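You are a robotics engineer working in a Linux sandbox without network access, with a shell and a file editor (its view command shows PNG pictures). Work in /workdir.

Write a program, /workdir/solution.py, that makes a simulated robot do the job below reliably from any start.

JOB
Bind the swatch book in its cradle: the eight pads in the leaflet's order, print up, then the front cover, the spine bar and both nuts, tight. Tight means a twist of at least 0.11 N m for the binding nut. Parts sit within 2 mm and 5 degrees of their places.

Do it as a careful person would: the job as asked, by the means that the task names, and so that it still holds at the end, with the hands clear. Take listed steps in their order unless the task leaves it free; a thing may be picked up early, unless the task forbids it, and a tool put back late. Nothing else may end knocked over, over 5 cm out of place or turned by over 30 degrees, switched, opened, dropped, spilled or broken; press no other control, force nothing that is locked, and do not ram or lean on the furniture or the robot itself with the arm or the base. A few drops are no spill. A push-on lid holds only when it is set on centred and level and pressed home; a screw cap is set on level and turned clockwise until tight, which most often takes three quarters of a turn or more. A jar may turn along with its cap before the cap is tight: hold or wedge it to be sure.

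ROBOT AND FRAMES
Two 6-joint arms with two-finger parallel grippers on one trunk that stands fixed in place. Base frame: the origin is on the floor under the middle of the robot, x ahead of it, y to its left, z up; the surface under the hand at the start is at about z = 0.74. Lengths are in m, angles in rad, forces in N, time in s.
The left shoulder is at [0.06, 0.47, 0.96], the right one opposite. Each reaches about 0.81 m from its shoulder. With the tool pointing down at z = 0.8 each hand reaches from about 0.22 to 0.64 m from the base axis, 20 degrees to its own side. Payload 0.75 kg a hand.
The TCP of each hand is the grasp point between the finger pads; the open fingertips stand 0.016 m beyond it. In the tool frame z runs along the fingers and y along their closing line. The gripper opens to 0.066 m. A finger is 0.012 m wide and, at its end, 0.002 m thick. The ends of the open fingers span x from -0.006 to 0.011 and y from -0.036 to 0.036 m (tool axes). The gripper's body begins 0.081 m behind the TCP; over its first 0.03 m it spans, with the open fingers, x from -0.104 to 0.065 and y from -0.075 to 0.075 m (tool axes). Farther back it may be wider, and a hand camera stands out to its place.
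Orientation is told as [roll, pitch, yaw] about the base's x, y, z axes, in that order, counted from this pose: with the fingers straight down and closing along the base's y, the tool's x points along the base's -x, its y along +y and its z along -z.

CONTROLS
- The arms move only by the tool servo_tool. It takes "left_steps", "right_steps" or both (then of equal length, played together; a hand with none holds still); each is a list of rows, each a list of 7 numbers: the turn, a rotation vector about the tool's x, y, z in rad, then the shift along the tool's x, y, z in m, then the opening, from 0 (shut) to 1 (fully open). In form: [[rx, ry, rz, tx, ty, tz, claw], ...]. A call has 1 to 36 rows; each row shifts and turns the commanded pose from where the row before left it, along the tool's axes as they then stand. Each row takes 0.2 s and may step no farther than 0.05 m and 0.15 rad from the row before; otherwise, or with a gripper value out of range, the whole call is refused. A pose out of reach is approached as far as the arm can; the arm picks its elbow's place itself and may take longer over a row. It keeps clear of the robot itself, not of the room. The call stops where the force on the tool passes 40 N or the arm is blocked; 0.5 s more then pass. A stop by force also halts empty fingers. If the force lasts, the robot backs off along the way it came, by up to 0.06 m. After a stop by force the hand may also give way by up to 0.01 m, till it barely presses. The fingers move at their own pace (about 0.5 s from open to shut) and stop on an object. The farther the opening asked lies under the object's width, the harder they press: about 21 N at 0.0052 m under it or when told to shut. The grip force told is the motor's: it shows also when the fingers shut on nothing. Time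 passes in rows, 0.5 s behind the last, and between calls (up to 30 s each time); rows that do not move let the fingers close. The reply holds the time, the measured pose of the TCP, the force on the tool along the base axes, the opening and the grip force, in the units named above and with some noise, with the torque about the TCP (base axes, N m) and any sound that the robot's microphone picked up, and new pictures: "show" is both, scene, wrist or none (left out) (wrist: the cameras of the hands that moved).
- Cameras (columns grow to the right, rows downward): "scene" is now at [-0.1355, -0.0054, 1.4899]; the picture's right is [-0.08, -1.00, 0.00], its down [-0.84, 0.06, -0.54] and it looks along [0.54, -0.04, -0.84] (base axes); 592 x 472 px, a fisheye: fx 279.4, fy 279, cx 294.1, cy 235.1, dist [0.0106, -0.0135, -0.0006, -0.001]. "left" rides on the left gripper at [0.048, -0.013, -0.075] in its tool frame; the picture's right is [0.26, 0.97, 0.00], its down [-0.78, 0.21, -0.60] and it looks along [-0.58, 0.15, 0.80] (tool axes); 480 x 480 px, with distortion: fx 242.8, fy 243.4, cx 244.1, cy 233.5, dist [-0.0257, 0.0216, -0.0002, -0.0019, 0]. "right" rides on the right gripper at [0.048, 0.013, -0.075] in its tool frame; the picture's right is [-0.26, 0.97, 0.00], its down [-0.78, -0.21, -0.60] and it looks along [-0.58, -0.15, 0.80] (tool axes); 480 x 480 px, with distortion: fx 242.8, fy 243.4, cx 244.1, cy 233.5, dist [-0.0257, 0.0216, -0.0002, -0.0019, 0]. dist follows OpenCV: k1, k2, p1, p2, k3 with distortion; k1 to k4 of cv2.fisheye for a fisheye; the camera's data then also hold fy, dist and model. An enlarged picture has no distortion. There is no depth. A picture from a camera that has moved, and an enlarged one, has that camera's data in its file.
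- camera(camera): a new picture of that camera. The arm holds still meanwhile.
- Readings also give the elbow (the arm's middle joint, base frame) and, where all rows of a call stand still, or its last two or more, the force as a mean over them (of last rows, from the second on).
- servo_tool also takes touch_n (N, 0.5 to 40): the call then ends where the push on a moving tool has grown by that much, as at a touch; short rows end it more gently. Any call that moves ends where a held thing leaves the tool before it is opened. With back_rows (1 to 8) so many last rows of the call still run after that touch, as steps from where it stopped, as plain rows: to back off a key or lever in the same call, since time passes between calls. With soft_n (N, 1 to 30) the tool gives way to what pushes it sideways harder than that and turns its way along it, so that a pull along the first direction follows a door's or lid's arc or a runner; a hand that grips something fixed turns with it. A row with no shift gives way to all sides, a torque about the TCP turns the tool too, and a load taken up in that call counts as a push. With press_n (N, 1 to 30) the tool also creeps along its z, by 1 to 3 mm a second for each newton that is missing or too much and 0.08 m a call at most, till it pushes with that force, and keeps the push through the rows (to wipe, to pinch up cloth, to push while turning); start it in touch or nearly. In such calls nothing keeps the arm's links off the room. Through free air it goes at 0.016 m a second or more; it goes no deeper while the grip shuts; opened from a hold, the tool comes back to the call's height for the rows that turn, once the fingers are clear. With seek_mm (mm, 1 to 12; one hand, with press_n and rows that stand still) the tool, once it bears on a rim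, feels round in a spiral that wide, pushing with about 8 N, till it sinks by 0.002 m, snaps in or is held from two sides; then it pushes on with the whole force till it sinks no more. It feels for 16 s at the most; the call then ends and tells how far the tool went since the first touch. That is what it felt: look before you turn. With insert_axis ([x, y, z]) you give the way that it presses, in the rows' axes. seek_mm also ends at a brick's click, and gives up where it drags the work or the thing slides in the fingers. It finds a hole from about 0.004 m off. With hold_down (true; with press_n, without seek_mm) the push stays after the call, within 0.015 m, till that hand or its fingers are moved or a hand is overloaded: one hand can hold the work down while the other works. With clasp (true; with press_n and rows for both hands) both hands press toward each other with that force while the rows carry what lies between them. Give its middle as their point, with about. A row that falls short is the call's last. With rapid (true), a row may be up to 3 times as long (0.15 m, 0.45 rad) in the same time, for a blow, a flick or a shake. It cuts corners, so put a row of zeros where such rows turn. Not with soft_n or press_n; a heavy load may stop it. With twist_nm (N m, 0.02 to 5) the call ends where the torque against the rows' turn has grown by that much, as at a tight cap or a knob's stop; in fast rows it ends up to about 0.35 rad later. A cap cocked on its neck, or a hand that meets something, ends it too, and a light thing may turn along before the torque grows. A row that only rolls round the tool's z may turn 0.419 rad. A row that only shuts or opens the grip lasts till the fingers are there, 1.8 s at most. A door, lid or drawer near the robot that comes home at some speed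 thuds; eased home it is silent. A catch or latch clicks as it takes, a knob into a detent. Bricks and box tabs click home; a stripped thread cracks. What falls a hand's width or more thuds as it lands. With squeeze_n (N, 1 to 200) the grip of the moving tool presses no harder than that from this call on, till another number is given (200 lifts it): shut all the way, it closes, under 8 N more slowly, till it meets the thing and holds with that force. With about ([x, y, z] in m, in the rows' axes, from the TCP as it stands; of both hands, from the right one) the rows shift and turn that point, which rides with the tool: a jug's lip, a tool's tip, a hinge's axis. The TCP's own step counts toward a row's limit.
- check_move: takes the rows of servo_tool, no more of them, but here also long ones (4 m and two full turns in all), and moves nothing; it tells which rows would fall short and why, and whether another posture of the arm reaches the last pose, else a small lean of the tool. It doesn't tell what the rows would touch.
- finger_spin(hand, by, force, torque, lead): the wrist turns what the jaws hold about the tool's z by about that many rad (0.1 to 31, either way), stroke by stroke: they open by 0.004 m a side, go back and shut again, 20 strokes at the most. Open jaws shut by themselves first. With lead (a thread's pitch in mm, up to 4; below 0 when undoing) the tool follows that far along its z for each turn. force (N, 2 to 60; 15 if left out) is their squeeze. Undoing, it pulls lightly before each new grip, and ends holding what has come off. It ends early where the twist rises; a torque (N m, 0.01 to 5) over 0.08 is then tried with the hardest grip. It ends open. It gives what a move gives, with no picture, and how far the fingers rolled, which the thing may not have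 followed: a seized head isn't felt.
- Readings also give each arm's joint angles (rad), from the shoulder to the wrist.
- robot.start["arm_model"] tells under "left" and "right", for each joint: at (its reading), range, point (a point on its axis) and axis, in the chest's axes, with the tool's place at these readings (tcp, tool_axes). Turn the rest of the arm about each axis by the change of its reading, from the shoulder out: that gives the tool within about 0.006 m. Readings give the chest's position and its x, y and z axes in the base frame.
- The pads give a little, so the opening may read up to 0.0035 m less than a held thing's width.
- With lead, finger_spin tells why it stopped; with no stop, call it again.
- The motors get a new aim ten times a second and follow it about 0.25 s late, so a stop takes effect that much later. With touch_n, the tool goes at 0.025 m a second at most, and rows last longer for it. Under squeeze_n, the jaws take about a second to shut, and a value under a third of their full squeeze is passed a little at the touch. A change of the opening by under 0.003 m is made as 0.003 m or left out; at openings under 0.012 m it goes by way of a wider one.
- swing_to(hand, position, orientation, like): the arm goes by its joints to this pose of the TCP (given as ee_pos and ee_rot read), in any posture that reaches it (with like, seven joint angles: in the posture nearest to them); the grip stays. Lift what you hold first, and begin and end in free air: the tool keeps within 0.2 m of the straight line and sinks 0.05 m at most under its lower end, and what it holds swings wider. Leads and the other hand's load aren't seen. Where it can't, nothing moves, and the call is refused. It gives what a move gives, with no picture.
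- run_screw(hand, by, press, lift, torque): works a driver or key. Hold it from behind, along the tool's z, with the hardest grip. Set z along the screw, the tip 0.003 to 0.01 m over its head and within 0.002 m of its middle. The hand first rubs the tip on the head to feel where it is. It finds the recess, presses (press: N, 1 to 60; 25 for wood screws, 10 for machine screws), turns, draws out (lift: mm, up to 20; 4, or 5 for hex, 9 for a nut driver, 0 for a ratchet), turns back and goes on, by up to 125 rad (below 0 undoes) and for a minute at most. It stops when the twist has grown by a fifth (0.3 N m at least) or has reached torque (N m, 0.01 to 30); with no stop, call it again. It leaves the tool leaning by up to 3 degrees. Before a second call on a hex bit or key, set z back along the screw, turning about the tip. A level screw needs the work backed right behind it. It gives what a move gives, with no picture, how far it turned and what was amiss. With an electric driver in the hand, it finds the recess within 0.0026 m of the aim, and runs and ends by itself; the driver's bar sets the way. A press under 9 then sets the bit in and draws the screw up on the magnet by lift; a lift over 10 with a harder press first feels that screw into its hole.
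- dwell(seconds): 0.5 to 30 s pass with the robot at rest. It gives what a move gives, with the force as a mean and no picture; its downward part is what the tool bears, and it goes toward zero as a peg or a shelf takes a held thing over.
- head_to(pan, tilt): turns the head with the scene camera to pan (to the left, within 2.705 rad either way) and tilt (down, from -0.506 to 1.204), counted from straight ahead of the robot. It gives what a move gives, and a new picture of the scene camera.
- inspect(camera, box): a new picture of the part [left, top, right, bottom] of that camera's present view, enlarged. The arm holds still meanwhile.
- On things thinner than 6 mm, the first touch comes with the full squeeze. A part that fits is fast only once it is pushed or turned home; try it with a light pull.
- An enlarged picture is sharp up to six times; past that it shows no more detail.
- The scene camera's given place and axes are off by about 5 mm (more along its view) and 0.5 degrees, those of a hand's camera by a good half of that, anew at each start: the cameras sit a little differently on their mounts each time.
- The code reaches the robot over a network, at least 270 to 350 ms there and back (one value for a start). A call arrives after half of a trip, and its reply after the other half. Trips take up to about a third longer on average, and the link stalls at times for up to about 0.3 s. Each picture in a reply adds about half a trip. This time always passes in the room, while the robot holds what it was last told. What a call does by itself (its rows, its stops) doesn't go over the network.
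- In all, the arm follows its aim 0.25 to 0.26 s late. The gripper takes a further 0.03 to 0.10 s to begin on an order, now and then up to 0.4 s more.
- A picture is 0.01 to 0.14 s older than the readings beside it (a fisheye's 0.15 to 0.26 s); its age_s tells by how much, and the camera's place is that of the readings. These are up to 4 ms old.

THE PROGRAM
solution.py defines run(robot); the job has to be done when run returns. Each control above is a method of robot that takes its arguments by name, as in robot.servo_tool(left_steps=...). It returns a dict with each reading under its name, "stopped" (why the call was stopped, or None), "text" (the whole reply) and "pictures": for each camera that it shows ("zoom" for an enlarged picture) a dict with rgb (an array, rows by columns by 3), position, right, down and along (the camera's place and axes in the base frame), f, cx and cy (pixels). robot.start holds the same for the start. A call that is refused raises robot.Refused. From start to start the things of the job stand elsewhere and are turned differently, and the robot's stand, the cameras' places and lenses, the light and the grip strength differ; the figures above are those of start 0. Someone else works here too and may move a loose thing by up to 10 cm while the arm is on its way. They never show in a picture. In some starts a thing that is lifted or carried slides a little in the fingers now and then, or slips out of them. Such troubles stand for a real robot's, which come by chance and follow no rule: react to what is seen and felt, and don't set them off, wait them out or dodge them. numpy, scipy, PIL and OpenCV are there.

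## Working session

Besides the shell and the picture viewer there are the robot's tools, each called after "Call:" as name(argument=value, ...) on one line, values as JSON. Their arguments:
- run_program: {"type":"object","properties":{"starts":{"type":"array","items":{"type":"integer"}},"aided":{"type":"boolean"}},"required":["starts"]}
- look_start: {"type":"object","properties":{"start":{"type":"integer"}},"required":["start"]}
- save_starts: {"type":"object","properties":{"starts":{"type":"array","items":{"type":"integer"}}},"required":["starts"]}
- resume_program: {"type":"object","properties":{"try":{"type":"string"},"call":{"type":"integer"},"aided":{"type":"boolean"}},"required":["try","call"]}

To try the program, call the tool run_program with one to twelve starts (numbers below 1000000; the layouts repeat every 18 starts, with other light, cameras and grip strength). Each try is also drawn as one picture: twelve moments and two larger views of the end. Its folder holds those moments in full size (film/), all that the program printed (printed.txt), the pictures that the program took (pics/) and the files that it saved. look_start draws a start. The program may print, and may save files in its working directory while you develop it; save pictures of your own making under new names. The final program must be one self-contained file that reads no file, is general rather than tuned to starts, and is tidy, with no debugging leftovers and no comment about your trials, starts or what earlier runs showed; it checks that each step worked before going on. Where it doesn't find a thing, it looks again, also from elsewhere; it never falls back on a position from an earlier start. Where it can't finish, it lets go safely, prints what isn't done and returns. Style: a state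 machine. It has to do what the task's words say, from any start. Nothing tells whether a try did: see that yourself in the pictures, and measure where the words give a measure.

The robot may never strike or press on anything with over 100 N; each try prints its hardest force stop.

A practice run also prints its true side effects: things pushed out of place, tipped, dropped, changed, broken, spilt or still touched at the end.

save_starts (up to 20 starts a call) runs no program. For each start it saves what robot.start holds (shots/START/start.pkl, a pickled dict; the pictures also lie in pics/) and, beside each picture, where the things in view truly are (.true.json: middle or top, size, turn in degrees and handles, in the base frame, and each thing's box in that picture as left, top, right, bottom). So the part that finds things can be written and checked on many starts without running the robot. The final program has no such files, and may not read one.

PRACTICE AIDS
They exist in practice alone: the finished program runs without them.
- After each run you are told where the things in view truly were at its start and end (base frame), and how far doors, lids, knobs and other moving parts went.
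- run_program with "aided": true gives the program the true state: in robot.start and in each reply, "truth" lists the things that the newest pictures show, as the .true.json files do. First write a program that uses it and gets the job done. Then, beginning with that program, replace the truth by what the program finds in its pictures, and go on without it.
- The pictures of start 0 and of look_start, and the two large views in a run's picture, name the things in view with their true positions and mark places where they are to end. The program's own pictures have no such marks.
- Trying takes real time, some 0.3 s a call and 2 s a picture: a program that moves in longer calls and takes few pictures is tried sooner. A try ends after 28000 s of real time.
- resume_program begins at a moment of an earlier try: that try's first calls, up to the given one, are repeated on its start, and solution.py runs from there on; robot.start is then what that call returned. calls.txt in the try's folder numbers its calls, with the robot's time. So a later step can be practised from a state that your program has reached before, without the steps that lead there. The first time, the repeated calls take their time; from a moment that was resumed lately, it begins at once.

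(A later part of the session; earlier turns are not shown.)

```bash
cd /workdir; cat src/f_grasp.py; sed -n 1,280p src/g_job.py
```

```text
# ---------------------------------------------------------------- choosing grasps

TOE = shift(Fingers.TOE)
UNDERSIDE = np.array([[x, side * y, z] for side in (1, -1) for x, y, z in (
    (-0.103, 0.021, -0.095), (-0.07, 0.021, -0.085), (-0.045, 0.02, -0.075), (-0.03, 0.075, -0.081))])
OPEN_FINGERS = np.array([[x, side * y, z] for side in (1, -1) for x, y, z in ((0.0, 0.02, 0.015), (-0.006, 0.024, 0.0), (0.01, 0.02, 0.015))])


class Ground:
    """How high things stand on the table: boxes given by the pose of their top face, their length and their width."""

    def __init__(self, level, boxes=()):
        self.level, self.boxes = level, [(inverse(levelled(M)), np.array([length, width]) / 2, M[2, 3]) for M, length, width in boxes]

    def under(self, points, near=0.0):
        height = np.full(len(points), self.level)
        for back, half, top in self.boxes:
            height = np.where((np.abs(apply(back, points)[:, :2]) < half + near).all(1), np.maximum(height, top), height)
        return height

    def clearance(self, points, near):
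        return (points[:, 2] - self.under(points, near)).min()


def plate_grasp(shape, end, offset, lean, side, room):
    """The tool's pose in a plate's axes, gripping its long edges with the fingers pointing along end * x.

    offset is from the middle toward the hand, side tips the wrist toward -y, and room is what is free under the plate."""
    R = leaning(0 if end > 0 else np.pi, lean, end * side)
    drop = (shape.width * np.cos(side) + shape.thickness * abs(np.sin(side))) * abs(np.sin(side))
    depth = min(max(0.0035, shape.thickness + 0.002 - drop / 2), shape.thickness + room - drop - 0.0005)
    if depth < min(0.003, 0.8 * shape.thickness):
        return None
    down = unit(R[2, 1] * R[:, 1] - EZ)
    toe = np.array([-end * offset, 0, -shape.thickness / 2]) + down * (depth - shape.thickness / 2 + drop / 2) / np.cos(side)
    return frame(R, toe) @ inverse(TOE)


def nut_grasp(lean, depth=0.01):
    """The tool's pose in a nut's axes; x is the way the fingers lean."""
    return frame(leaning(0, lean), -depth * EZ) @ inverse(TOE)


def strain(arm, tool, ground):
    """A cost for a tool pose: how near it is to the arm's limits, and its housing to the things on the table."""
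    clear = ground.clearance(apply(tool, UNDERSIDE), 0.012)
    if clear < 0.001:
        return np.inf
    q = arm.joints_for(tool, 0.001)
    margin = arm.margin(q)
    if margin < 0.012:
        return np.inf
    straight = max(0.0, 0.9 - q[2] + arm.chain.crook) / 0.15
    return (max(0.0, 0.09 - margin) / 0.025) ** 2 + straight ** 2 + (max(0.0, 0.02 - clear) / 0.01) ** 2


def best_grasp(arm, shape, poses, room, nearest=0.0):
    """The cost and the grasp that suit an arm best for a plate at all of these poses, no nearer to its middle than given."""
    sides = (0, 3, 6, 10, 14, 18) if shape.width < 0.03 else (0, 3, 6, 8)
    options = sorted(((side * np.sqrt(shape.width) / 0.9) ** 2 + ((offset - 0.03) / 0.022) ** 2 + ((lean - 30) / 12) ** 2, offset, lean, side)
                     for offset in shape.grips if offset >= nearest for lean in (24, 30, 35, 39, 43, 47, 52) for side in sides)
    end = np.sign(arm.inward * poses[0][1, 0])
    toward = np.sign(poses[0][:3, 1] @ (poses[0][:3, 3] - arm.chain.shoulder))
    best, ground = (np.inf, None), Ground(RAIL_Z + PAD.thickness)
    for cost, offset, lean, side in options:
        if cost >= best[0]:
            break
        grasp = plate_grasp(shape, end, offset, np.radians(lean), np.radians(toward * side), room)
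        for M in poses if grasp is not None else ():
            if cost < best[0]:
                cost += strain(arm, M @ grasp, ground)
        if grasp is not None and cost < best[0]:
            best = cost, grasp
            chosen = offset, lean, side  #DEV
    note("  grasp", arm.hand, len(poses), best[0], chosen if best[1] is not None else None)  #DEV
    return best


def best_azimuth(arm, point, lean, ground):
    """The cost and the nut's axes that suit an arm best for a nut whose top is at a point."""
    options = []
    for degrees in range(-30, 121, 5):
        M = flat(*point, arm.inward * np.radians(degrees))
        tool = M @ nut_grasp(lean)
        crowded = sum(ground.clearance(apply(tool, OPEN_FINGERS), near) < 0 for near in (0.0, 0.004, 0.008))
        options.append((strain(arm, tool, ground) + 3 * crowded + ((degrees - 70) / 60) ** 2, M))
    return min(options, key=lambda o: o[0])


def best_stroke(arm, point, ground):
    """The cost, the lean, and the first and last azimuth of the best clockwise swing with the fingertips at a point."""
    azimuths = np.sort(arm.inward * np.radians(np.arange(-10, 111, 2.0)))[::-1]
    best = np.inf, None, None
    for lean in np.radians([25, 33, 40, 46, 50, 54]):
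        tools = [flat(*point, a) @ nut_grasp(lean, 0.0) for a in azimuths]
        costs = np.array([strain(arm, tool, ground) for tool in tools])
        rolls = np.array([arm.joints_for(tool, 0.001)[5] for tool in tools])
        for count in (24, 20, 16, 13, 11, 9, 7):
            for k in range(len(azimuths) - count):
                part = slice(k, k + count + 1)
                cost = costs[part].max() + 40 * (24 / count - 1) / 3 + ((lean - 0.58) / 0.2) ** 2
                if cost < best[0] and np.ptp(rolls[part]) < 2:
                    best = cost, lean, azimuths[[k, k + count]]
    return best


class Winder:
    """Turns a nut on its post by swinging the leaning hand to and fro about it. End 0 is where a stroke begins."""

    OPEN = 0.52

    def __init__(self, arm, point, lean, azimuths):
        self.arm, self.grasp, self.azimuths = arm, nut_grasp(lean, 0.0), azimuths
        self.spots, self.leads = np.array([point, point]), np.zeros((2, 3))
        self.twists = []

    def pose(self, share, offset):
        weights = np.array([1 - share, share])
        return flat(*(weights @ self.spots + offset), weights @ self.azimuths) @ self.grasp

    def swing(self, end, lift):
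        """Swings to one end with the fingertips lifted by so much; gives the shift by which they miss their place."""
        arm = self.arm
        shares = np.linspace(1 - end, end, 2 + int(np.ptp(self.azimuths) / 0.115))[1:]
        if arm.follow([arm.joints_for(self.pose(share, self.leads[end] + lift * EZ)) for share in shares], 0.04, free=False, squeeze_n=200):
            raise Trouble(f"the {arm.hand} arm met something")
        return self.spots[end] + lift * EZ - (arm.tool @ TOE)[:3, 3]

    def practise(self, end, lift=0.0, gain=0.7):
        """Swings with open fingers and makes up for the miss in later swings; True if they stand well."""
        self.arm.claw = self.OPEN
        miss = self.swing(end, lift)
        if end == 1:
            self.twists.append(self.twist())
        self.leads[end] = np.clip(self.leads[end] + gain * np.clip(miss, -0.005, 0.005), -0.012, 0.012)
        note("  practise", end, lift, miss * 1e3, self.leads[end] * 1e3, self.twist())  #DEV
        return np.hypot(*miss[:2]) < 0.002 and abs(miss[2]) < 0.0015

    def twist(self):
        """The torque against a clockwise turn about the post, with what the joints' friction adds."""
        arm = self.arm
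        return (arm.moment + np.cross(arm.tool[:3, 3] - self.spots[1], arm.force))[2]

    def stroke(self):
        """Grips and turns; gives by how much the twist lay over that of the earlier swings."""
        self.arm.claw = 0.0
        miss = self.swing(1, -0.001)
        note("  stroke", len(self.twists), miss * 1e3, self.arm.force, self.arm.moment, self.twist(), self.arm.width)  #DEV
        if abs(self.arm.width - NUT.width) > 0.005:
            raise Trouble("the nut isn't in the fingers")
        self.twists.append(self.twist())
        return self.twists[-1] - np.median(self.twists[:max(4, len(self.twists) - 5)][-20:])


# ---------------------------------------------------------------- the job

NUTS = {"first nut": -POST_X, "second nut": POST_X, "first nut again": -POST_X}
PITCH = 0.0008


def shape_of(name):
    return NUT if name in NUTS else {"cover": COVER, "bar": BAR, "back": BACK}.get(name, PAD)


def distance(A, B):
    return np.linalg.norm((A - B)[:2, 3])


class Binder:
    """The state machine. Each state does one step, checks it and returns the next state."""

    TRIES = 6

    def __init__(self, robot):
        self.robot = robot
        self.arms = [Arm(robot, "left"), Arm(robot, "right")]
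        self.head = Head(robot)
        self.todo = ["pads", "cover", "bar", *NUTS]
        self.parts, self.nuts, self.rails, self.misses = {}, [], [], []
        self.stacked, self.top, self.troubles, self.turns = 0.0, BACK, 0, 0.0
        self.arm = self.placer = self.seer = self.origin = self.drawn = None
        self.calibrated = self.on_post = False

    @property
    def shape(self):
        return shape_of(self.todo[0])

    def use(self, arm):
        """Makes an arm the working one, with the other out of its way."""
        for other in self.arms:
            if other is not arm:
                other.park()
        self.arm = arm

    def done(self):
        self.parts.pop(self.todo.pop(0), None)
        self.on_post = self.todo == ["first nut again"]
        self.troubles, self.misses, self.turns = 0, [], self.turns * self.on_post
        return self.choose

    # -- looking

    def find(self):
        """Updates where the parts lie from the head's pictures; gives the names of those that are needed now and not seen."""
        if self.todo[0] == "pads":
            self.todo[:1] = self.head.read_order() or ["pads"]
        if self.todo[0] == "pads":
            return ["leaflet"]
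        found = self.head.survey(self.ground())
        plates = [name for name in self.todo if name not in (*NUTS, "rest")] + ["back"] * (self.top is BACK)
        if not self.head.levelled and all(name in found for name in plates):
            found = self.head.level([name for name in plates if shape_of(name) is PAD], found, self.ground())
        for poses in found.values():
            poses.sort(key=lambda M: sum(distance(M, N) < 0.01 for N in self.misses) // 2)
        self.parts.update({name: found[name][0] for name in plates if name in found})
        self.nuts = [M for M in found.get("nut", []) if distance(M, self.parts.get("back", np.eye(4))) > 0.09]
        if self.todo[0] in NUTS:
            return [] if self.nuts or self.on_post else ["nut"]
        return [name for name in (plates[:1] if self.calibrated else plates) if name not in found]

    def survey(self):
        self.use(None)
        if self.head.whole is None:
            self.head.turn()
        for _ in Head.AIMS:
            missing = self.find()
            note("survey", missing, {k: np.round(M[:3, 3], 3).tolist() for k, M in self.parts.items()}, [M[:3, 3] * 1e3 for M in self.nuts]); keep("plan", self.head.plan.image if self.head.plan else np.zeros((9, 9, 3)))  #DEV
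            truth_all(self)  #DEV
            if not missing:
                return self.choose if self.calibrated else self.calibrate
            self.head.turn()
        raise Trouble("not found: " + ", ".join(missing))

    def sight(self, arm):
        """Finds a hand's camera from the parts in its picture, and refits the arm's errors."""
        view = arm.look()
        guesses = [self.head.plan.locate(view, np.repeat([0.012, 0.045], 3) * (0.5 if arm.sightings else 1))[0], view.pose]
        best = 0, None, None
        for view.pose in guesses:
            names = [name for name, M in self.parts.items() if name != "back" and 0.03 < (inverse(view.pose) @ M)[2, 3] < 0.35
                     and view.shows(view.project(apply(M, shape_of(name).face))).mean() > 0.4]
            for reach in (18, 8) if names else ():
                fit = Fit([(view, shape_of(name), lambda x, M=self.parts[name]: inverse(view.pose @ small(x)) @ M) for name in names],
                          np.repeat([0.015, 0.08], 3), reach)
                view.pose = view.pose @ small(fit.x)
            support = [fit.support(k, (RIM,)) for k in range(len(names))]
            if sum(support) > best[0] and np.median(support) > 0.6:
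                best = sum(support), view.pose, fit.information
        note("sight", arm.hand, best[0], None if best[1] is None else gap(arm.tool @ arm.mount, best[1]) * 1e3)  #DEV
        if best[1] is not None:
            arm.sightings.append((arm.q.copy(), *best[1:]))
            arm.refit()

    def calibrate(self):
        """Lets both hands look at the parts from several sides, to learn where they truly are."""
        before = dict(self.parts)
        for arm in self.arms:
            self.use(arm)
            arm.sightings, arm.errors = [], 0 * arm.errors
            own = sorted((M[:3, 3] for name, M in self.parts.items() if shape_of(name) is PAD), key=lambda p: arm.inward * p[1])[:4]
            near, far = min(own, key=lambda p: p[0]), max(own, key=lambda p: p[0])
            middle, book = self.parts["bar"][:3, 3], self.parts["back"][:3, 3]
            looks = [((near + far) / 2, 0.13, 0.0, 0.6), (near, 0.1, 0.4, 0.4), (0.3 * near + 0.7 * far, 0.09, -0.6, 0.7),
                     (middle - [0.02, 0.04 * arm.inward, 0], 0.1, 0.0, 0.65), ((book + middle) / 2 - 0.08 * arm.inward * EY, 0.12, -0.5, 0.8),
                     ((near + far) / 2, 0.1, -1.2, 0.6)]
            for point, height, turn, lean in looks:
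                arm.travel(frame(leaning(arm.inward * (np.pi / 2 + turn), lean), point + height * EZ))
                arm.mounted = arm.mounted or arm.measure_mount()
                if arm.mounted:
                    self.sight(arm)
            note(arm.hand, "errors", arm.errors * 1e3)  #DEV
        self.use(None)
        missing = self.find()
        note("moved", missing, {k: np.round(gap(M, self.parts[k])[[0, 1, 5]] * 1e3, 1).tolist() for k, M in before.items() if distance(M, self.parts[k]) > 0.001}); keep("plan", self.head.plan.image)  #DEV
        if missing or any(distance(M, self.parts[name]) > 0.004 for name, M in before.items() if name != "back"):
            raise Trouble("things were moved while the hands looked at them")
        if any(len(arm.sightings) < 4 for arm in self.arms):
            raise Trouble("a hand's camera doesn't show the parts")
        self.calibrated, self.troubles = True, 0
        return self.choose

    def see(self, arm, shape, M, spread, reach, tag):
        """A part's pose by a hand's picture, looked for around M with a spread along and about its axes; None if it isn't there."""
        view, spread = arm.look(), np.array(spread)
        for other in self.arms:
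            if other is not arm and other.held is not None:
                Fingers(other.width).hide(view, inverse(view.pose) @ other.tool)
        steps = [2 * sign * np.eye(6)[k] * spread for k in (1, 0, 4, 5, 2) if spread[k] > 0.001 for sign in (1, -1)]
        best = 0.0, None
        for step in [np.zeros(6)] + steps:
            N, fit = fit_part([view], shape, M @ small(step), spread, reach)
            share = 0.5 if shape is NUT else 0.25
            grade = (1 - share) * fit.support(0, (RIM,)) + share * fit.support(0, (HOLE,))
            if grade > best[0] + 0.02:
                best = grade, N
            if grade > 0.84:
                break
        note(tag, arm.hand, gap(M, best[1] if best[1] is not None else M) * 1e3, best[0], "*" if step.any() else "", None if tag != "above" or best[1] is None else face_colour(view, shape, inverse(view.pose) @ best[1])); snap(tag, view, (shape, best[1] if best[1] is not None else M))  #DEV
        return best[1] if best[0] > 0.65 else None

    def see_held(self, reach=8):
        """Finds how the part lies in the working hand."""
        arm, shape = self.arm, self.shape
        spread = [0.002, 0.002, 0.0002, 0.005, 0.005, 1e-5] if shape is NUT else [0.003, 0.003, 0.003, 0.05, 0.05, 0.03]
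        M = self.see(arm, shape, arm.tool @ arm.held, spread, reach, "held") if abs(arm.width - shape.width) < 0.005 else None
        if M is None:
            raise Trouble(f"the {self.todo[0]} has left its place in the fingers")
        arm.held = inverse(arm.tool) @ M

    def seat(self, shape, height):
        """A plate's pose on the posts with its underside at a height over the back cover."""
        return self.parts["back"] @ shift(0, POST_Y - shape.hole_y, height + shape.thickness)

    def see_book(self, arm, top, stacked, places=(-POST_X, POST_X)):
        """Finds posts and the topmost plate of a stack as this arm sees them; True if all of them are there."""
        view, book = arm.look(), self.parts["back"]
        eye, tips = inverse(view.pose), shift(np.mean(places), POST_Y, POST_HEIGHT)
        for name in NUTS.keys() - self.todo:
            view.cover(apply(eye @ book @ shift(NUTS[name], POST_Y, stacked + NUT.thickness), NUT.hull), 3)
        if arm.held is not None:
            view.cover(apply(eye @ arm.tool @ arm.held, self.shape.hull), 3)
        lying = inverse(book) @ self.seat(top, stacked - top.thickness)
        loose = np.array([0.0006, 0.0006, 0.001, 0.02, 0.01, 0.009]) * {BACK: 0.01, BAR: 0.6}.get(top, 1)

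        def place(x):
            return book @ tips @ small(x[:6]) @ inverse(tips)

        fit = Fit([(view, top, lambda x: eye @ place(x) @ lying @ small(x[6:]))]
                  + [(view, Posts(stacked, [post]), lambda x: eye @ place(x)) for post in places],
                  np.r_[0.003, 0.003, 0.0015, 0.005, 0.005, 0.015, loose], 12)
        posts = [fit.support(k + 1, (POST, TIP)) for k in range(len(places))]
        note("book", arm.hand, fit.x * 1e3, fit.support(0, (RIM,)), posts, [fit.support(k + 1, (TIP,)) for k in range(len(places))])  #DEV
        snap("book", view, (top, place(fit.x) @ lying @ small(fit.x[6:])), (Posts(stacked, places), place(fit.x)))  #DEV
        if fit.support(0, (RIM,)) < 0.6 or min(posts) < 0.35:
            return False
        self.parts["back"], self.seer = levelled(place(fit.x) @ tips) @ inverse(tips), arm if len(places) > 1 else None
        return True

    def viewpoint(self, arm, tool):
        """A tool pose over the book, tipped up about its camera as far as it takes to have both posts well in view."""
        eye = shift((tool @ arm.mount)[:3, 3])
        tips = apply(self.parts["back"], Posts(0.0).feet + POST_HEIGHT * EZ)
        for pitch in np.arange(0.0, 0.35, 0.03):
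            M = eye @ frame(rot(pitch * unit(np.cross(tool[:3, 2], EZ)))) @ inverse(eye) @ tool
            X = apply(inverse(M @ arm.mount), tips)
            if (np.abs(X[:, :2]) < 0.72 * X[:, 2:]).all():
                break
        return M

    def visit_book(self, arm, top, stacked, grasp):
        """Looks at the book from one place after another, near those for a grasp; True once it is seen as expected."""
        self.use(arm)
        arm.claw = 1.0
        for along, aside, up in ((0.0, 0.0, 0.035), (0.01, -0.012, 0.045), (-0.01, 0.008, 0.028)):
            arm.travel(self.viewpoint(arm, self.seat(PAD, POST_HEIGHT + up) @ shift(along, aside, 0) @ grasp), 0.85)
            if self.see_book(arm, top, stacked):
                return True
        return False

    def ground(self, post=None, nuts=()):
        """What is known to stand on the table, with these loose nuts and without the nut on one post."""
        boxes = [(M, 0.022, 0.022) for M in nuts]
        for M in self.rails:
            boxes += [(M, RAIL.length, RAIL.width), (M @ shift(0, 0, REST_Z - RAIL_Z), 0.12, RAIL_PITCH)]
        if "back" in self.parts:
            boxes += [(self.parts["back"] @ shift(0, 0, 0.005), 0.18, 0.08), (self.parts["back"] @ shift(0, 0, self.stacked - 0.003), 0.15, 0.052)]
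            boxes += [(self.parts["back"] @ shift(x, POST_Y, POST_HEIGHT + 0.006), 0.02, 0.02) for x in NUTS.values() if x != post]
        return Ground(TABLE_Z, boxes)

    # -- taking and leaving

    def take(self, arm, shape, M, grasp):
        """Comes down on a part that lies at about M, and grips it."""
        nut = shape is NUT
        arm.claw = arm.claw_for(shape, 0.008)
        arm.travel(shift(0, 0, 0.027) @ M @ grasp)
        N = self.see(arm, shape, M, [0.005, 0.005, 0.0002, 0.003, 0.003, 1e-5] if nut else [0.005, 0.005, 0.003, 0.015, 0.015, 0.04], 16, "above")
        if N is not None:
            arm.hover(shift(0, 0, 0.011 if nut else 0.009) @ N @ grasp @ TOE, TOE, (0.0015, 0.003, 0.02, 0.05) if nut else (0.002, 0.004, 0.025, 0.02))
            N = self.see(arm, shape, N, [0.002, 0.002, 0.0002, 0.003, 0.003, 1e-5] if nut else [0.003, 0.003, 0.002, 0.015, 0.015, 0.02], 8, "down")
        if N is None:
            self.misses.append(M)
            raise Trouble(f"the {self.todo[0]} isn't where it was")
        arm.sink(TOE, (N @ grasp @ TOE)[2, 3])
        note("at grasp", gap(N @ grasp, arm.tool) * 1e3)  #DEV
        arm.fingers(0.0, 5, squeeze_n=200 if nut else 14)
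        note("width", arm.width)  #DEV
        if abs(arm.width - shape.width) > 0.005:
            raise Trouble(f"the {self.todo[0]} isn't in the fingers")
        arm.held = inverse(arm.tool) @ N

    @staticmethod
    def release(arm, rise=0.035):
        arm.fingers(min(1.0, (arm.width + 0.014) / arm.FULL_WIDTH))
        arm.held = None
        arm.rise(rise)

    def put_down(self, goal):
        """Sets the part in the working hand down with its top at a pose."""
        arm = self.arm
        arm.travel(shift(0, 0, 0.02) @ goal @ inverse(arm.held))
        arm.hover(shift(0, 0, 0.006) @ goal, arm.held, (0.0015, 0.003, 0.03, 0.04))
        arm.sink(arm.held, goal[2, 3] - 0.001, 0.004)
        self.release(arm)

    def choose(self):
        if SHORT[0]: shorten(self)  #DEV
        if not self.todo:
            return self.finish
        if self.todo[0] in NUTS:
            return self.screw if self.on_post else self.choose_nut
        return self.return_rest if self.todo[0] == "rest" else self.choose_plate

    def pick(self):
        self.use(self.picker)
        self.take(self.arm, self.shape, self.origin, self.grasp)
        if self.shape in (PAD, COVER) and abs(self.origin[2, 3] - self.shape.thickness - RAIL_Z) < 0.004:
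            self.rails = [M for M in self.rails if distance(M, self.origin) > 0.05] + [self.origin @ shift(0, 0, -self.shape.thickness)]
        self.arm.rise(0.035)
        self.see_held(16)
        if self.shape is NUT:
            return self.set_nut if self.placer else self.relay_nut
        return self.thread if self.placer is self.arm else self.hand_over

    # -- plates

    def choose_plate(self):
        """Settles which arm picks the next plate and which one threads it, and how they grip it."""
        shape, self.origin = self.shape, self.parts[self.todo[0]]
        seats = [self.seat(shape, height + 0.003) for height in (self.stacked, POST_HEIGHT)]
        room = max(0.0, self.origin[2, 3] - shape.thickness - REST_Z - 0.001)
        plans = []
```

```bash
cd /workdir; sed -n 281,540p src/g_job.py
```

```text
        for arm, other in (self.arms, self.arms[::-1]):
            cost, grasp = best_grasp(arm, shape, [self.origin] + seats, min(room, 0.006))
            plans.append((cost, arm, grasp, arm, grasp))
            if cost > 5:
                (first, picking), (second, placing) = best_grasp(arm, shape, [self.origin], room, 0.05), best_grasp(other, shape, seats, 0.006)
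                plans.append((first + second + 4 + 50 * (first > 9), arm, picking, other, placing))
        cost, self.picker, self.grasp, self.placer, self.placing = min(plans, key=lambda p: p[0])
        if cost > 50 and shape is PAD and self.drawn is None and self.free_rail() is not None:
            return self.draw_rest
        if np.isinf(cost):
            raise Trouble(f"the {self.todo[0]} is out of reach")
        if self.seer is not self.placer and not self.visit_book(self.placer, self.top, self.stacked, self.placing):
            raise Trouble("the book isn't as it was")
        return self.pick

    def free_rail(self):
        """An emptied rail in the same row as the next pad, nearer to the robot; None if there is none."""
        way = -np.sign(self.origin[0, 1]) * self.origin[:3, 1]
        rails = (shift(k * RAIL_PITCH * way - PAD.thickness * EZ) @ self.origin for k in (2, 3, 1))
        return next((R for R in rails if all(distance(R, M) > 0.05 for M in self.parts.values())
                     and any(distance(R, M) < 0.11 for M in self.rails)), None)

    def slide_rest(self, arm, rail, way):
        """Grips a rest by an emptied rail and slides it over the table."""
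        self.use(arm)
        _, grasp = best_grasp(arm, RAIL, [rail, shift(way) @ rail], 0.004)
        if grasp is None:
            raise Trouble("the rest is out of reach")
        arm.claw = arm.claw_for(RAIL, 0.013)
        arm.travel(shift(0, 0, 0.025) @ rail @ grasp)
        arm.hover(shift(0, 0, 0.012) @ rail @ grasp @ TOE, TOE, (0.003, 0.004, 0.03, 0.02))
        reached = arm.sink(TOE, (rail @ grasp @ TOE)[2, 3])
        snap("rail", arm.look(), (RAIL, rail))  #DEV
        if reached:
            arm.fingers(0.0, 5, squeeze_n=14)
        note("rail", reached, arm.width)  #DEV
        if not reached or abs(arm.width - RAIL.width) > 0.005:
            raise Trouble("the rest's rail isn't in the fingers")
        start = arm.tool
        arm.glide(shift(way) @ start, 0.005, free=False)
        moved = shift((arm.tool - start)[:3, 3] * [1, 1, 0])
        note("slid", way * 1e3, gap(start, arm.tool) * 1e3, moved[:3, 3] * 1e3, arm.force)  #DEV
        self.release(arm)
        self.rails = [moved @ M if abs((inverse(rail) @ M)[0, 3]) < 0.02 else M for M in self.rails]
        return moved @ rail

    def draw_rest(self):
        """Draws a rest nearer along its row, as far as it takes to reach the next pad."""
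        arm = min(self.arms, key=lambda a: np.linalg.norm(self.origin[:3, 3] - a.chain.shoulder))
        rail = self.free_rail()
        ways = [length * unit((rail - self.origin)[:3, 3] * [1, 1, 0]) for length in np.arange(0.04, 0.13, 0.01)]
        way = next((w for w in ways if best_grasp(arm, PAD, [shift(w) @ self.origin], 0.011, 0.05)[0] < 3.5), ways[-1])
        self.drawn = arm, self.slide_rest(arm, rail, way), -way
        self.todo.insert(1, "rest")
        return self.survey

    def return_rest(self):
        self.slide_rest(*self.drawn)
        self.drawn = None
        self.done()
        return self.survey

    def hand_over(self):
        """Holds the plate out between the arms, and lets the other hand take it by its free end."""
        giver, taker, ground = self.arm, self.placer, Ground(RAIL_Z + PAD.thickness)
        places = [flat(x, y, 0.805, yaw_of(self.parts["back"])) for x in (0.34, 0.38, 0.42) for y in (-0.05, 0.0, 0.05)]
        place = min(places, key=lambda M: strain(giver, M @ inverse(giver.held), ground) + strain(taker, M @ self.placing, ground)
                    + np.hypot(M[0, 3] - 0.4, M[1, 3]))
        giver.travel(place @ inverse(giver.held))
        self.see_held()
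        self.take(taker, self.shape, giver.tool @ giver.held, self.placing)
        self.release(giver)
        self.use(taker)
        self.see_held(16)
        return self.thread

    def thread(self):
        """Brings the plate's holes over the posts, lowers it onto the stack and lets go."""
        arm, shape = self.arm, self.shape
        holes = shift(0, shape.hole_y, -shape.thickness)
        for turn in (0.0, 0.0, 0.006, -0.006):
            floor, goal = self.parts["back"][2, 3], self.seat(shape, POST_HEIGHT + 0.003) @ holes @ flat(0, 0, 0, turn)
            arm.travel(shift(0, 0, 0.011) @ goal @ inverse(arm.held @ holes), 0.87)
            self.see_held(12)
            arm.hover(goal, arm.held @ holes, (0.0006, 0.002, 0.02, 0.006))
            snap("hover", arm.look(), (shape, arm.tool @ arm.held), (Posts(0.05), self.parts["back"]))  #DEV
            sunk = arm.sink(arm.held @ holes, floor + POST_HEIGHT - 0.004, 0.005)
            self.see_held(12)
            if sunk and apply(arm.tool @ arm.held, shape.holes)[:, 2].max() - shape.thickness < floor + POST_HEIGHT - 0.0015:
                break
            arm.rise(0.03)
        else:
            raise Trouble(f"the {self.todo[0]} doesn't go on the posts")
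        toes = apply(inverse(arm.held), [Fingers(arm.width).corners(Fingers.TOE, side) for side in (1, -1)])
        low = max(self.stacked, 0.004) + max(0.0, -shape.thickness - toes[:, 2].min()) + 0.001
        arm.sink(arm.held @ holes, floor + low, over=goal[:3, 3])
        note("released", ((arm.tool @ arm.held @ holes)[2, 3] - floor - self.stacked) * 1e3, (low - self.stacked) * 1e3)  #DEV
        self.release(arm, floor + POST_HEIGHT + 0.03 - arm.tool[2, 3])
        return self.check_plate

    def check_plate(self):
        """Sees that the plate has gone down on the stack."""
        stacked = self.stacked + self.shape.thickness
        if not self.visit_book(self.arm, self.shape, stacked, self.placing):
            raise Trouble(f"the {self.todo[0]} doesn't lie on the book")
        self.stacked, self.top = stacked, self.shape
        self.done()
        return self.survey if self.todo[0] in NUTS else self.choose

    # -- nuts

    def post(self, height):
        return apply(self.parts["back"], [NUTS[self.todo[0]], POST_Y, height])

    def choose_nut(self):
        """Settles which arm takes a nut to the next post; where none reaches both, the nut goes by way of an emptied rail."""
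        nut = min(self.nuts, key=lambda M: sum(distance(M, N) < 0.01 for N in self.misses) // 2)
        self.nuts = [M for M in self.nuts if M is not nut]
        ground, plans = self.ground(NUTS[self.todo[0]], self.nuts), []
        rail = min(self.rails, key=lambda M: np.hypot(M[0, 3] - 0.35, M[1, 3])) @ shift(0, 0, NUT.thickness)
        for arm in self.arms:
            for lean in np.radians([25, 33, 38, 42, 45]):
                cost, origin = best_azimuth(arm, nut[:3, 3], lean, ground)
                cost += ((lean - 0.58) / 0.2) ** 2
                for placer, point, extra in ((arm, self.post(POST_HEIGHT + 0.009), 0), (None, rail[:3, 3], 12)):
                    if np.isfinite(cost) and (placer or distance(nut, rail) > 0.02):
                        more, goal = best_azimuth(arm, point, lean, ground)
                        plans.append((cost + more + extra, arm, origin, nut_grasp(lean), placer, goal))
        cost, self.picker, self.origin, self.grasp, self.placer, self.placing = min(plans, key=lambda p: p[0], default=[np.inf] * 6)
        if np.isinf(cost):
            self.misses += [nut, nut]
            raise Trouble("the nut is out of reach")
        note("nut plan", cost, self.picker.hand, bool(self.placer), np.degrees([np.arccos(-self.grasp[2, 2]), yaw_of(self.origin), yaw_of(self.placing)]))  #DEV
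        return self.pick

    def relay_nut(self):
        self.put_down(self.placing)
        self.nuts.insert(0, self.placing)
        return self.choose_nut

    def set_nut(self):
        """Lowers the nut over the post's tip, down to the thread."""
        arm, azimuth = self.arm, yaw_of(self.placing)
        bottom = shift(0, 0, -NUT.thickness)

        def over_tip(height, back=0.0):
            return flat(*self.post(POST_HEIGHT + height), azimuth) @ shift(-back, 0, 0)

        for back in (0.03, 0.036, 0.024, 0.03, 0.02):
            arm.travel(over_tip(0.014, back) @ inverse(arm.held @ bottom), 0.87)
            self.see_held(10)
            if not self.see_book(arm, self.top, self.stacked, [NUTS[self.todo[0]]]):
                continue
            off = trial_offset(self); self.parts["back"] = shift(off) @ self.parts["back"]  #DEV
            arm.glide(over_tip(0.014) @ inverse(arm.held @ bottom))
            arm.hover(over_tip(0.009), arm.held @ bottom, (0.001, 0.003, 0.02, 0.05), 6)
            arm.sink(arm.held @ bottom, self.post(POST_HEIGHT + 0.001)[2], 0.004, self.post(POST_HEIGHT))
            self.parts["back"] = shift(-off) @ self.parts["back"]  #DEV
            where = lambda M: ((M @ arm.held @ bottom)[:3, 3] - self.post(POST_HEIGHT)) * 1e3  #DEV
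            before = where(arm.tool)
            pushed = arm.work_in(3.0)
            eased = where(arm.tool); snap("sunk", arm.look(), (NUT, arm.tool @ arm.held))  #DEV
            way = -0.015 * np.sign(NUTS[self.todo[0]]) * self.parts["back"][:3, 0]
            arm.play_rows(arm.shifts([way / 3] * 3)); aside = where(arm.tool)
            arm.play_rows(arm.shifts([-way / 3] * 3))
            note("TRIAL", arm.hand, off * 1e3, before, where(pushed), eased, aside, where(arm.tool))  #DEV
            self.release(arm, 0.03)
            snap("left", arm.look())  #DEV
            self.on_post = True
            return self.screw
        raise Trouble("the nut doesn't go on the post")

    def centre(self, winder, end, top):
        """Sees the nut from one end of the stroke and moves that end onto it."""
        M = self.see(self.arm, NUT, flat(*winder.spots[end, :2], top, 0), [0.002, 0.002, 0.0002, 0.01, 0.01, 1e-5], 12, "nut")
        if M is not None:
            winder.spots[end, :2] = M[:2, 3]
        return M is not None

    def screw(self):
        """Turns the nut down, stroke by stroke, until it twists back hard."""
        if SKIP[0]: self.todo[:] = self.todo[:2 if self.todo[0] == "first nut" else 1]; return self.done()  #DEV
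        point, ground = self.post(self.stacked + 0.0025), self.ground(NUTS[self.todo[0]], self.nuts)
        cost, lean, azimuths, arm = min(((*best_stroke(arm, point, ground), arm) for arm in self.arms), key=lambda p: p[0] + 2 * (p[3] is not self.arm))
        if np.isinf(cost):
            raise Trouble("the post is out of reach")
        note("stroke plan", arm.hand, cost, np.degrees([lean, *azimuths]))  #DEV
        self.use(arm)
        winder = Winder(arm, point, lean, azimuths)
        arm.claw = Winder.OPEN
        arm.travel(winder.pose(0, 0.022 * EZ), 0.87)
        top, seen = self.post(self.stacked + NUT.thickness + max(0.0, 0.0047 - PITCH * self.turns))[2], []
        for lift in (0.018, 0.009, 0.004, 0.001):
            for end in (1, 0):
                winder.practise(end, lift)
                if lift > 0.005:
                    seen.append(self.centre(winder, end, top))
            if lift > 0.005 and not any(seen):
                self.on_post = False
                raise Trouble("the nut isn't on its post")
        firm = int(self.todo[0] == "first nut again")
        while firm < 2:
            if self.turns > 12:
                raise Trouble("the nut doesn't get tight")
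            for _ in range(4):
                if winder.practise(0, gain=0.4):
                    break
                winder.practise(1)
            firm = firm + 1 if winder.stroke() > 0.15 else 0
            self.turns += (azimuths[0] - azimuths[1]) / (2 * np.pi)
            truth_note(self, winder)  #DEV
        arm.fingers(Winder.OPEN)
        arm.rise(0.03)
        return self.done()

    # -- ending

    def recover(self):
        """Puts back what a hand still holds, frees both hands and looks again."""
        self.seer = None
        for arm in sorted(self.arms, key=lambda a: a is self.arm):
            if arm is self.arm and arm.held is not None and arm.width > 0.008:
                arm.rise(max(0.01, BACK_Z + POST_HEIGHT + 0.035 - arm.tool[2, 3]))
                places = [self.origin] + [M @ shift(0, 0, self.shape.thickness) for M in self.rails if self.shape is not NUT]
                self.put_down(min(places, key=lambda M: strain(arm, M @ inverse(arm.held), Ground(TABLE_Z)) + 3 * (M is not self.origin)))
            elif not arm.parked:
                self.release(arm, 0.02)
        return self.survey

    def finish(self):
        self.use(None)
        print("The book is bound.")

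    def give_up(self):
        for step in (self.recover, lambda: self.use(None)):
            try:
                step()
            except (Trouble, self.robot.Refused) as trouble:
                print("While letting go:", trouble)
        print("Not done:", ", ".join(self.todo))

    def run(self, state=None):
        state = state or self.survey
        while state:
            checkpoint(self, state)  #DEV
            try:
                state = state()
            except (Trouble, self.robot.Refused) as trouble:
                print(f"In {state.__name__}: {trouble}")
                note("TROUBLE", trouble); trouble_picture(self)  #DEV
                self.troubles += 1
                state = self.recover if self.troubles < self.TRIES else self.give_up
```

```bash
cd /workdir; ls runs | tail -40; for d in runs/034*; do echo "== $d"; grep -E "TRIAL|seek|STOPPED|TROUBLE|truth .*(nut|back)|nut plan" $d/log.txt | cut -c1-260 | tail -14; done
```

```text
022_start9
023_start9
024_start9
025_start9
026_start9
027_start9
028_start9
029_start9
030_start9
031_start9
032_start11
032_start16
032_start3
032_start9
033_start18
033_start19
033_start20
033_start21
033_start22
033_start23
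033_start24
033_start25
033_start26
033_start28
033_start29
033_start33
034_start19
034_start21
034_start22
034_start26
034_start29
034_start33
035_start19
035_start21
035_start22
035_start23
035_start26
035_start28
035_start29
035_start33
== runs/034_start19
   7    truth binding nut [0.448, -0.327, 0.746] 112 0
   7    truth binding nut [0.58, -0.34, 0.746] 101 0
 122 nut plan 7.713 right True [45. 70. 55.]
 143 nut plan 0.08957 right True [33. 70. 55.]
 145 TROUBLE the second nut isn't where it was
 146    truth binding nut [0.534, 0.092, 0.823] 79 3
 152 nut plan 0.08957 right True [33. 70. 55.]
 170 STOPPED servo_tool stopped in row 5 (right hand): it sank and bears again, or is held from two sides; the commanded pose is now the measured one
== runs/034_start21
   7    truth binding nut [0.534, -0.265, 0.746] 121 0
   7    truth binding nut [0.654, -0.258, 0.746] -145 0
 118 nut plan 12.04 right False [33. 60. 70.]
 139 nut plan 0.1482 left True [ 33. -80. -50.]
 160 nut plan 12 right False [33. 70. 70.]
 163 TROUBLE the second nut isn't where it was
 164    truth binding nut [0.48, -0.308, 0.746] 123 0
 164    truth binding nut [0.633, 0.141, 0.821] -116 0
 164    truth back cover [0.617, 0.09, 0.791] -90 0
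 170 nut plan 12 right False [33. 70. 70.]
 189 nut plan 2.001 left True [ 42. -80. -40.]
== runs/034_start22
   7    truth binding nut [0.405, -0.412, 0.746] 97 0
   7    truth binding nut [0.548, -0.412, 0.746] 74 0
 111 nut plan 1.237 right True [42. 70. 45.]
 133 nut plan 0.007353 right True [33. 70. 65.]
 135 TROUBLE the second nut isn't where it was
 136    truth binding nut [0.584, -0.009, 0.821] 52 0
 136    truth back cover [0.568, -0.059, 0.791] -90 0
 143 nut plan 0.007353 right True [33. 70. 65.]
 146 TROUBLE row 3 steps farther than a row can; nothing moved
 154 nut plan 0.007353 right True [33. 70. 65.]
 157 TROUBLE the second nut isn't where it was
 161 TROUBLE row 1 steps farther than a row can; nothing moved
 165 TROUBLE row 1 steps farther than a row can; nothing moved
 169 TROUBLE row 1 steps farther than a row can; nothing moved
== runs/034_start26
   7    truth binding nut [0.431, -0.389, 0.746] -83 0
   7    truth binding nut [0.51, -0.371, 0.746] 97 0
 121 nut plan 0.9824 right True [42. 70. 55.]
 141 STOPPED servo_tool stopped in row 5 (right hand): it sank and bears again, or is held from two sides; the commanded pose is now the measured one
 145 nut plan 0.0004083 right True [33. 70. 70.]
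 159 TROUBLE the second nut has left its place in the fingers
 160    truth binding nut [0.526, -0.095, 0.85] -88 3
 160    truth binding nut [0.534, 0.04, 0.821] 79 0
 160    truth back cover [0.518, -0.01, 0.791] -90 0
 176 nut plan 0.0004083 right True [33. 70. 70.]
== runs/034_start29
 233    truth back cover [0.621, -0.042, 0.795] -82 3
 248    truth binding nut [0.677, -0.382, 0.746] -9 0
 248 nut plan 0.438 right True [38. 55. 45.]
 276 TROUBLE the nut doesn't go on the post
 277    truth binding nut [0.618, -0.118, 0.841] -20 1
 293 nut plan 0.4563 right True [38. 55. 45.]
 322 TROUBLE the nut doesn't go on the post
 338    truth binding nut [0.687, -0.384, 0.746] -14 0
 338 nut plan 0.4866 right True [38. 50. 45.]
 366 TROUBLE the nut doesn't go on the post
 382 nut plan 0.502 right True [38. 50. 45.]
 411 TROUBLE the nut doesn't go on the post
 427 nut plan 0.5491 right True [38. 45. 45.]
 456 TROUBLE the nut doesn't go on the post
== runs/034_start33
 247    truth back cover [0.686, -0.033, 0.774] -64 104
 261 nut plan 0.5212 right True [38. 70. 40.]
 276 TROUBLE the second nut has left its place in the fingers
 277    truth binding nut [0.603, -0.118, 0.84] 32 1
 289 nut plan 0.5212 right True [38. 70. 40.]
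 310 TROUBLE the second nut has left its place in the fingers
 311    truth binding nut [0.606, -0.12, 0.836] 16 3
 325 nut plan 0.5212 right True [38. 70. 40.]
 340 TROUBLE the second nut has left its place in the fingers
 353    truth binding nut [0.515, -0.438, 0.746] 45 0
 353 nut plan 0.5212 right True [38. 70. 40.]
 369 TROUBLE the second nut has left its place in the fingers
 382 nut plan 0.5212 right True [38. 70. 40.]
 398 TROUBLE the second nut has left its place in the fingers
```

```bash
cd /workdir; ls runs/034_start19 runs/034_start19/dev | head -30; for s in 19 22 26 29 33; do echo == $s; grep -v -E "  hover|  grasp|practise|  stroke" runs/034_start$s/log.txt | awk '/set_nut/{f=1} f' | cut -c1-330 | head -24; done; cat runs/034_start19/printed.txt
```

```text
runs/034_start19:
calls.txt
dev
film
film.png
log.txt
pics
printed.txt
solution.py

runs/034_start19/dev:
0000.ckpt
0007.ckpt
0007_001_plan.jpg
0051.ckpt
0051_002_plan.jpg
0053.ckpt
0053_003_book.jpg
0055_004_above.jpg
0057_005_down.jpg
0062.ckpt
0062_006_held.jpg
0064_007_held.jpg
0072_008_hover.jpg
0076_009_held.jpg
0085.ckpt
0087.ckpt
0087_010_book.jpg
0089_011_above.jpg
0091_012_down.jpg
== 19
 132 == set_nut ['first nut'] t=318 real=455
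 134 held right [-0.08  0.   -0.02  0.1   1.04  0.  ] 1  None
 135 book right [ 0.06  1.93 -0.18 -2.04  2.62  5.63 -0.28 -0.37  0.18 -0.35  1.46  4.89] 0.8462 [0.9534883720930233] [0.9]
 138 nut before [-0.11  0.39 -7.08] [ -0.29   8.01 -18.86  -8.18  20.24   2.98]
 139 press None ["right joints allow a turn about the tool's z of: [0.0, -5.934]", 'the right tool went since the first touch: [0.0007, 0.0029, -0.001]'] [ -8.1 -13.8  11. ]
 139 nut depth [-2.93 -3.26  3.99] [  7.68 -17.67  52.18 -45.4  -68.55  53.69]
 142 risen [ 21.28  23.21  81.82 -43.17 -72.59  51.93] [-2.07  9.63 -4.36 -4.75  9.59 -0.05] [0.   8.16 5.33 0.26 2.54 0.33]
 143 == screw ['first nut'] t=359 real=540
 143 == choose_nut ['second nut'] t=359 real=540
 143 nut plan 0.08957 right True [33. 70. 55.]
 143 == pick ['second nut'] t=359 real=540
 145 above right [ 0.51  1.03  0.    0.    0.   -0.  ] 0.5 * None
 145 TROUBLE the second nut isn't where it was
 146    truth spine bar [0.535, 0.04, 0.773] -88 3
 146    truth binding nut [0.534, 0.092, 0.823] 79 3
 146    truth cover rest [0.333, -0.008, 0.749] -90 0
 146 == recover ['second nut'] t=367 real=555
 148 == survey ['second nut'] t=372 real=560
 152 survey [] {'back': [0.514, 0.045, 0.765]} [array([ 442.55, -324.04,  751.82])]
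 152 == choose_nut ['second nut'] t=375 real=572
 152 nut plan 0.08957 right True [33. 70. 55.]
 152 == pick ['second nut'] t=375 real=572
 154 above right [ 0.52  1.03 -0.03  0.01  0.    0.  ] 1  [254.04 253.04 149.54]
 157 down right [ 0.2  -0.18 -0.03 -0.01  0.02  0.  ] 1  None
== 22
 122 == set_nut ['first nut'] t=294 real=424
 124 held right [-0.06 -0.01  0.01 -0.07  0.02 -0.  ] 1  None
 125 book right [ 0.15 -0.25 -0.52 -1.98 -2.33  2.05  0.31 -0.07 -0.39 -0.26 -2.74  1.09] 0.7778 [0.9354838709677419] [0.9]
 128 nut before [-0.11 -0.1  -8.88] [  1.31  -1.24 -14.25 -18.96  10.92  18.42]
 129 press None ['right hand out of reach, approached as far as the arm can: row 5 (row 5: joint 6 at its end (1 is at the shoulder); short by 0.0 m and 0.0 rad)', "right joints allow a turn about the tool's z of: [0.0, -6.109]", 'the right tool went since the first touch: [0.0069, 0.0014, -0.003]'] [-5.  -5.5  8.1]
 129 nut depth [-9.27 -2.62  8.74] [  12.31  -12.06   19.43 -102.02  -39.27  134.67]
 132 risen [ 11.36  33.84  30.69 -88.3  -34.05 121.34] [ -3.09   8.83  -4.53 -14.84   5.03  11.58] [ 0.79 12.52  8.65  5.24  3.45  2.79]
 133 == screw ['first nut'] t=335 real=503
 133 == choose_nut ['second nut'] t=335 real=503
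 133 nut plan 0.007353 right True [33. 70. 65.]
 133 == pick ['second nut'] t=335 real=503
 135 above right [0. 0. 0. 0. 0. 0.] 0 * None
 135 TROUBLE the second nut isn't where it was
 136    truth binding nut [0.584, -0.009, 0.821] 52 0
 136    truth back cover [0.568, -0.059, 0.791] -90 0
 136    truth leaflet [0.792, -0.06, 0.873] -90 0
 136 == recover ['second nut'] t=338 real=508
 138 == survey ['second nut'] t=342 real=511
 143 survey [] {'back': [0.558, -0.057, 0.766]} [array([ 396.37, -409.05,  751.76])]
 143 == choose_nut ['second nut'] t=347 real=524
 143 nut plan 0.007353 right True [33. 70. 65.]
 143 == pick ['second nut'] t=347 real=525
 145 above right [ 2.56  2.39 -0.01  0.01 -0.04  0.  ] 0.8333 * [98.9  71.85 26.8 ]
 146 TROUBLE row 3 steps farther than a row can; nothing moved
== 26
 133 == set_nut ['first nut'] t=329 real=475
 135 held right [-0.06  0.02  0.02  0.01 -0.23 -0.  ] 0.875  None
 136 book right [-0.77  0.52  0.02 -0.53  0.04  1.8  -0.02 -0.14 -0.02 -0.12 -0.09  1.82] 0.8333 [0.75] [1.0]
 140 nut before [-0.76 -0.22 -9.64] [  1.    -2.6  -11.63 -10.63  13.7    5.27]
 141 STOPPED servo_tool stopped in row 5 (right hand): it sank and bears again, or is held from two sides; the commanded pose is now the measured one
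 141 press stopped in row 5 (right hand): it sank and bears again, or is held from two sides; the commanded pose is now the measured one ["right joints allow a turn about the tool's z of: [0.349, -5.76]", 'the right tool went since the first touch: [-0.0042, -0.0005, -0.0042]', 'stopped in row 5 (right hand): it sank and bears a
 141 nut depth [ 0.29 -0.31  5.59] [  2.75 -15.09  32.67  32.98 -54.86 -34.29]
 144 risen [  2.11   1.53  43.26  20.24 -58.94 -25.84] [-3.12  5.86  3.83 -4.85  2.77 -2.14] [ 1.26 10.78  3.26  3.77  2.59  1.53]
 145 == screw ['first nut'] t=366 real=544
 145 == choose_nut ['second nut'] t=366 real=544
 145 nut plan 0.0004083 right True [33. 70. 70.]
 145 == pick ['second nut'] t=366 real=546
 147 above right [ 0.56 -0.36 -0.03 -0.03  0.02  0.  ] 1  [254.57 254.72 167.14]
 150 down right [-0.07  0.13 -0.03 -0.03  0.02  0.  ] 1  None
 151   sink [ 436.55 -386.78  745.44] 0.01142
 152   sink [ 437.34 -386.9   742.75] 0
 153   sink [ 437.42 -386.9   742.76] 1.21
 154   sink [ 437.41 -386.78  741.4 ] 1.049
 154 at grasp [ 0.17  2.21  0.49 -4.88 -0.52 -6.68]
 155 width 0.0177
 157 held right [ 0.11 -1.94 -0.02 -0.03  0.07  0.  ] 1  None
 157 == set_nut ['second nut'] t=392 real=572
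 159 held right [-0.09  0.04 -0.01 -0.01  0.06  0.  ] 0.6069 * None
 159 TROUBLE the second nut has left its place in the fingers
== 29
 189 == set_nut ['first nut'] t=469 real=681
 191 held right [-0.11 -0.01  0.09  0.26 -1.41 -0.  ] 0.95  None
 192 book right [ 0.28  0.07 -0.42 -0.48  0.41  0.02  0.    0.    0.    0.    0.    0.  ] 0 [0.8620689655172413] [1.0]
 194 held right [-0.06 -0.    0.07  0.16 -1.3  -0.  ] 0.925  None
 195 book right [-0.92  1.29  0.06  0.52 -0.09  1.02 -0.05 -0.04  0.04 -0.03  0.28  0.54] 0.875 [0.9736842105263158] [1.0]
 198 nut before [ 0.4   0.91 -8.48] [  0.57 -11.36  -4.53 -11.45   4.32   3.62]
 199 press None ["right joints allow a turn about the tool's z of: [0.0, -5.934]", 'the right tool went since the first touch: [0.0011, 0.0026, -0.0061]'] [-0.4 -1.8  8.1]
 199 nut depth [-2.77 -1.75  9.15] [  7.29 -27.    39.59 -52.31 -52.18  64.91]
 202 risen [ 23.02  23.14  51.35 -59.52 -49.33  66.04] [ -4.61   2.64   2.3  -14.54   0.35   4.64] [ 0.   12.2   7.28  4.58  3.23  2.2 ]
 203 == screw ['first nut'] t=513 real=770
 203 == choose_nut ['second nut'] t=513 real=770
 203 nut plan 0.4234 right True [38. 60. 45.]
 203 == pick ['second nut'] t=513 real=771
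 205 above right [-0.92  4.14  0.03  0.01 -0.07 -0.  ] 1  [254.52 250.81 151.05]
 208 down right [ 0.4   0.07  0.1   0.13 -0.19 -0.  ] 1  None
 209   sink [ 679.26 -386.69  744.43] 0
 210   sink [ 680.06 -386.78  743.82] 1.151
 211   sink [ 680.84 -386.91  743.68] 2.339
 212   sink [ 681.94 -387.25  743.65] 3.542
 213   sink [ 682.43 -387.29  743.64] 4.745
 214   sink [ 682.53 -387.26  743.57] 5.876
 214 at grasp [ 1.3   3.42 -0.99 -3.67  7.7  -4.03]
 215 width 0.0177
 217 held right [ 0.59 -3.71  0.07  0.03 -0.92 -0.  ] 1  None
== 33
 211 == set_nut ['first nut'] t=507 real=776
 213 held right [ 0.03 -0.01 -0.06 -0.16  1.07  0.  ] 0.925  None
 214 book right [-1.25  1.05 -0.13 -0.75  0.81  0.02  0.    0.    0.    0.    0.    0.  ] 0 [0.9375] [1.0]
 216 held right [ 0.06 -0.01 -0.05 -0.16  0.91 -0.  ] 0.825 * None
 217 book right [-1.14  1.2  -0.34 -0.16 -0.7  -2.19  0.14  0.04 -0.12 -0.16 -0.87 -0.75] 0.6667 [0.9473684210526315] [1.0]
 223 nut before [-0.18 -0.49 -8.16] [  2.14  -4.55 -14.93  -9.35  13.48   7.21]
 224 press None ["right joints allow a turn about the tool's z of: [0.175, -5.76]", 'the right tool went since the first touch: [0.0016, 0.0008, -0.0026]'] [-4.4 -5.4  8.9]
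 224 nut depth [-4.27 -1.5   3.95] [  8.93 -27.71  46.12 -37.2  -58.49  60.82]
 227 risen [ 21.24  20.54  65.29 -27.47 -55.87  38.25] [ -9.96 -13.81  25.79  -3.9  -12.5   -0.18] [0.   8.8  8.53 6.13 4.04 5.56]
 228 == screw ['first nut'] t=562 real=889
 228 == choose_nut ['second nut'] t=562 real=889
 228 nut plan 0.5212 right True [38. 70. 40.]
 228 == pick ['second nut'] t=562 real=890
 230 above right [ 0.38  1.07 -0.06 -0.03  0.09  0.  ] 1  [254.25 253.95 205.14]
 232 down right [-0.14 -0.52 -0.15 -0.18  0.33  0.  ] 1  None
 233   sink [ 504.57 -426.85  745.62] 0.8409
 234   sink [ 504.31 -426.75  743.15] 1.117
 235   sink [ 504.36 -426.76  741.55] 0.7192
 235 at grasp [ 0.82 -0.79  0.87  0.9   4.24 -2.32]
 236 width 0.0186
 238 held right [ 0.2   0.25 -0.12 -0.11  1.08  0.  ] 1  None
 238 == set_nut ['second nut'] t=583 real=917
 240 held right [ 0.17 -0.01 -0.04  0.03 -0.03  0.  ] 0.75 * None
 241 book right [-1.74  1.   -0.14  0.97  0.79 13.73 -0.02  0.2   0.21  0.64 -2.36  4.01] 0.1587 [0.09259259259259259] [0.3]
In pick: the second nut isn't where it was
The book is bound.
```

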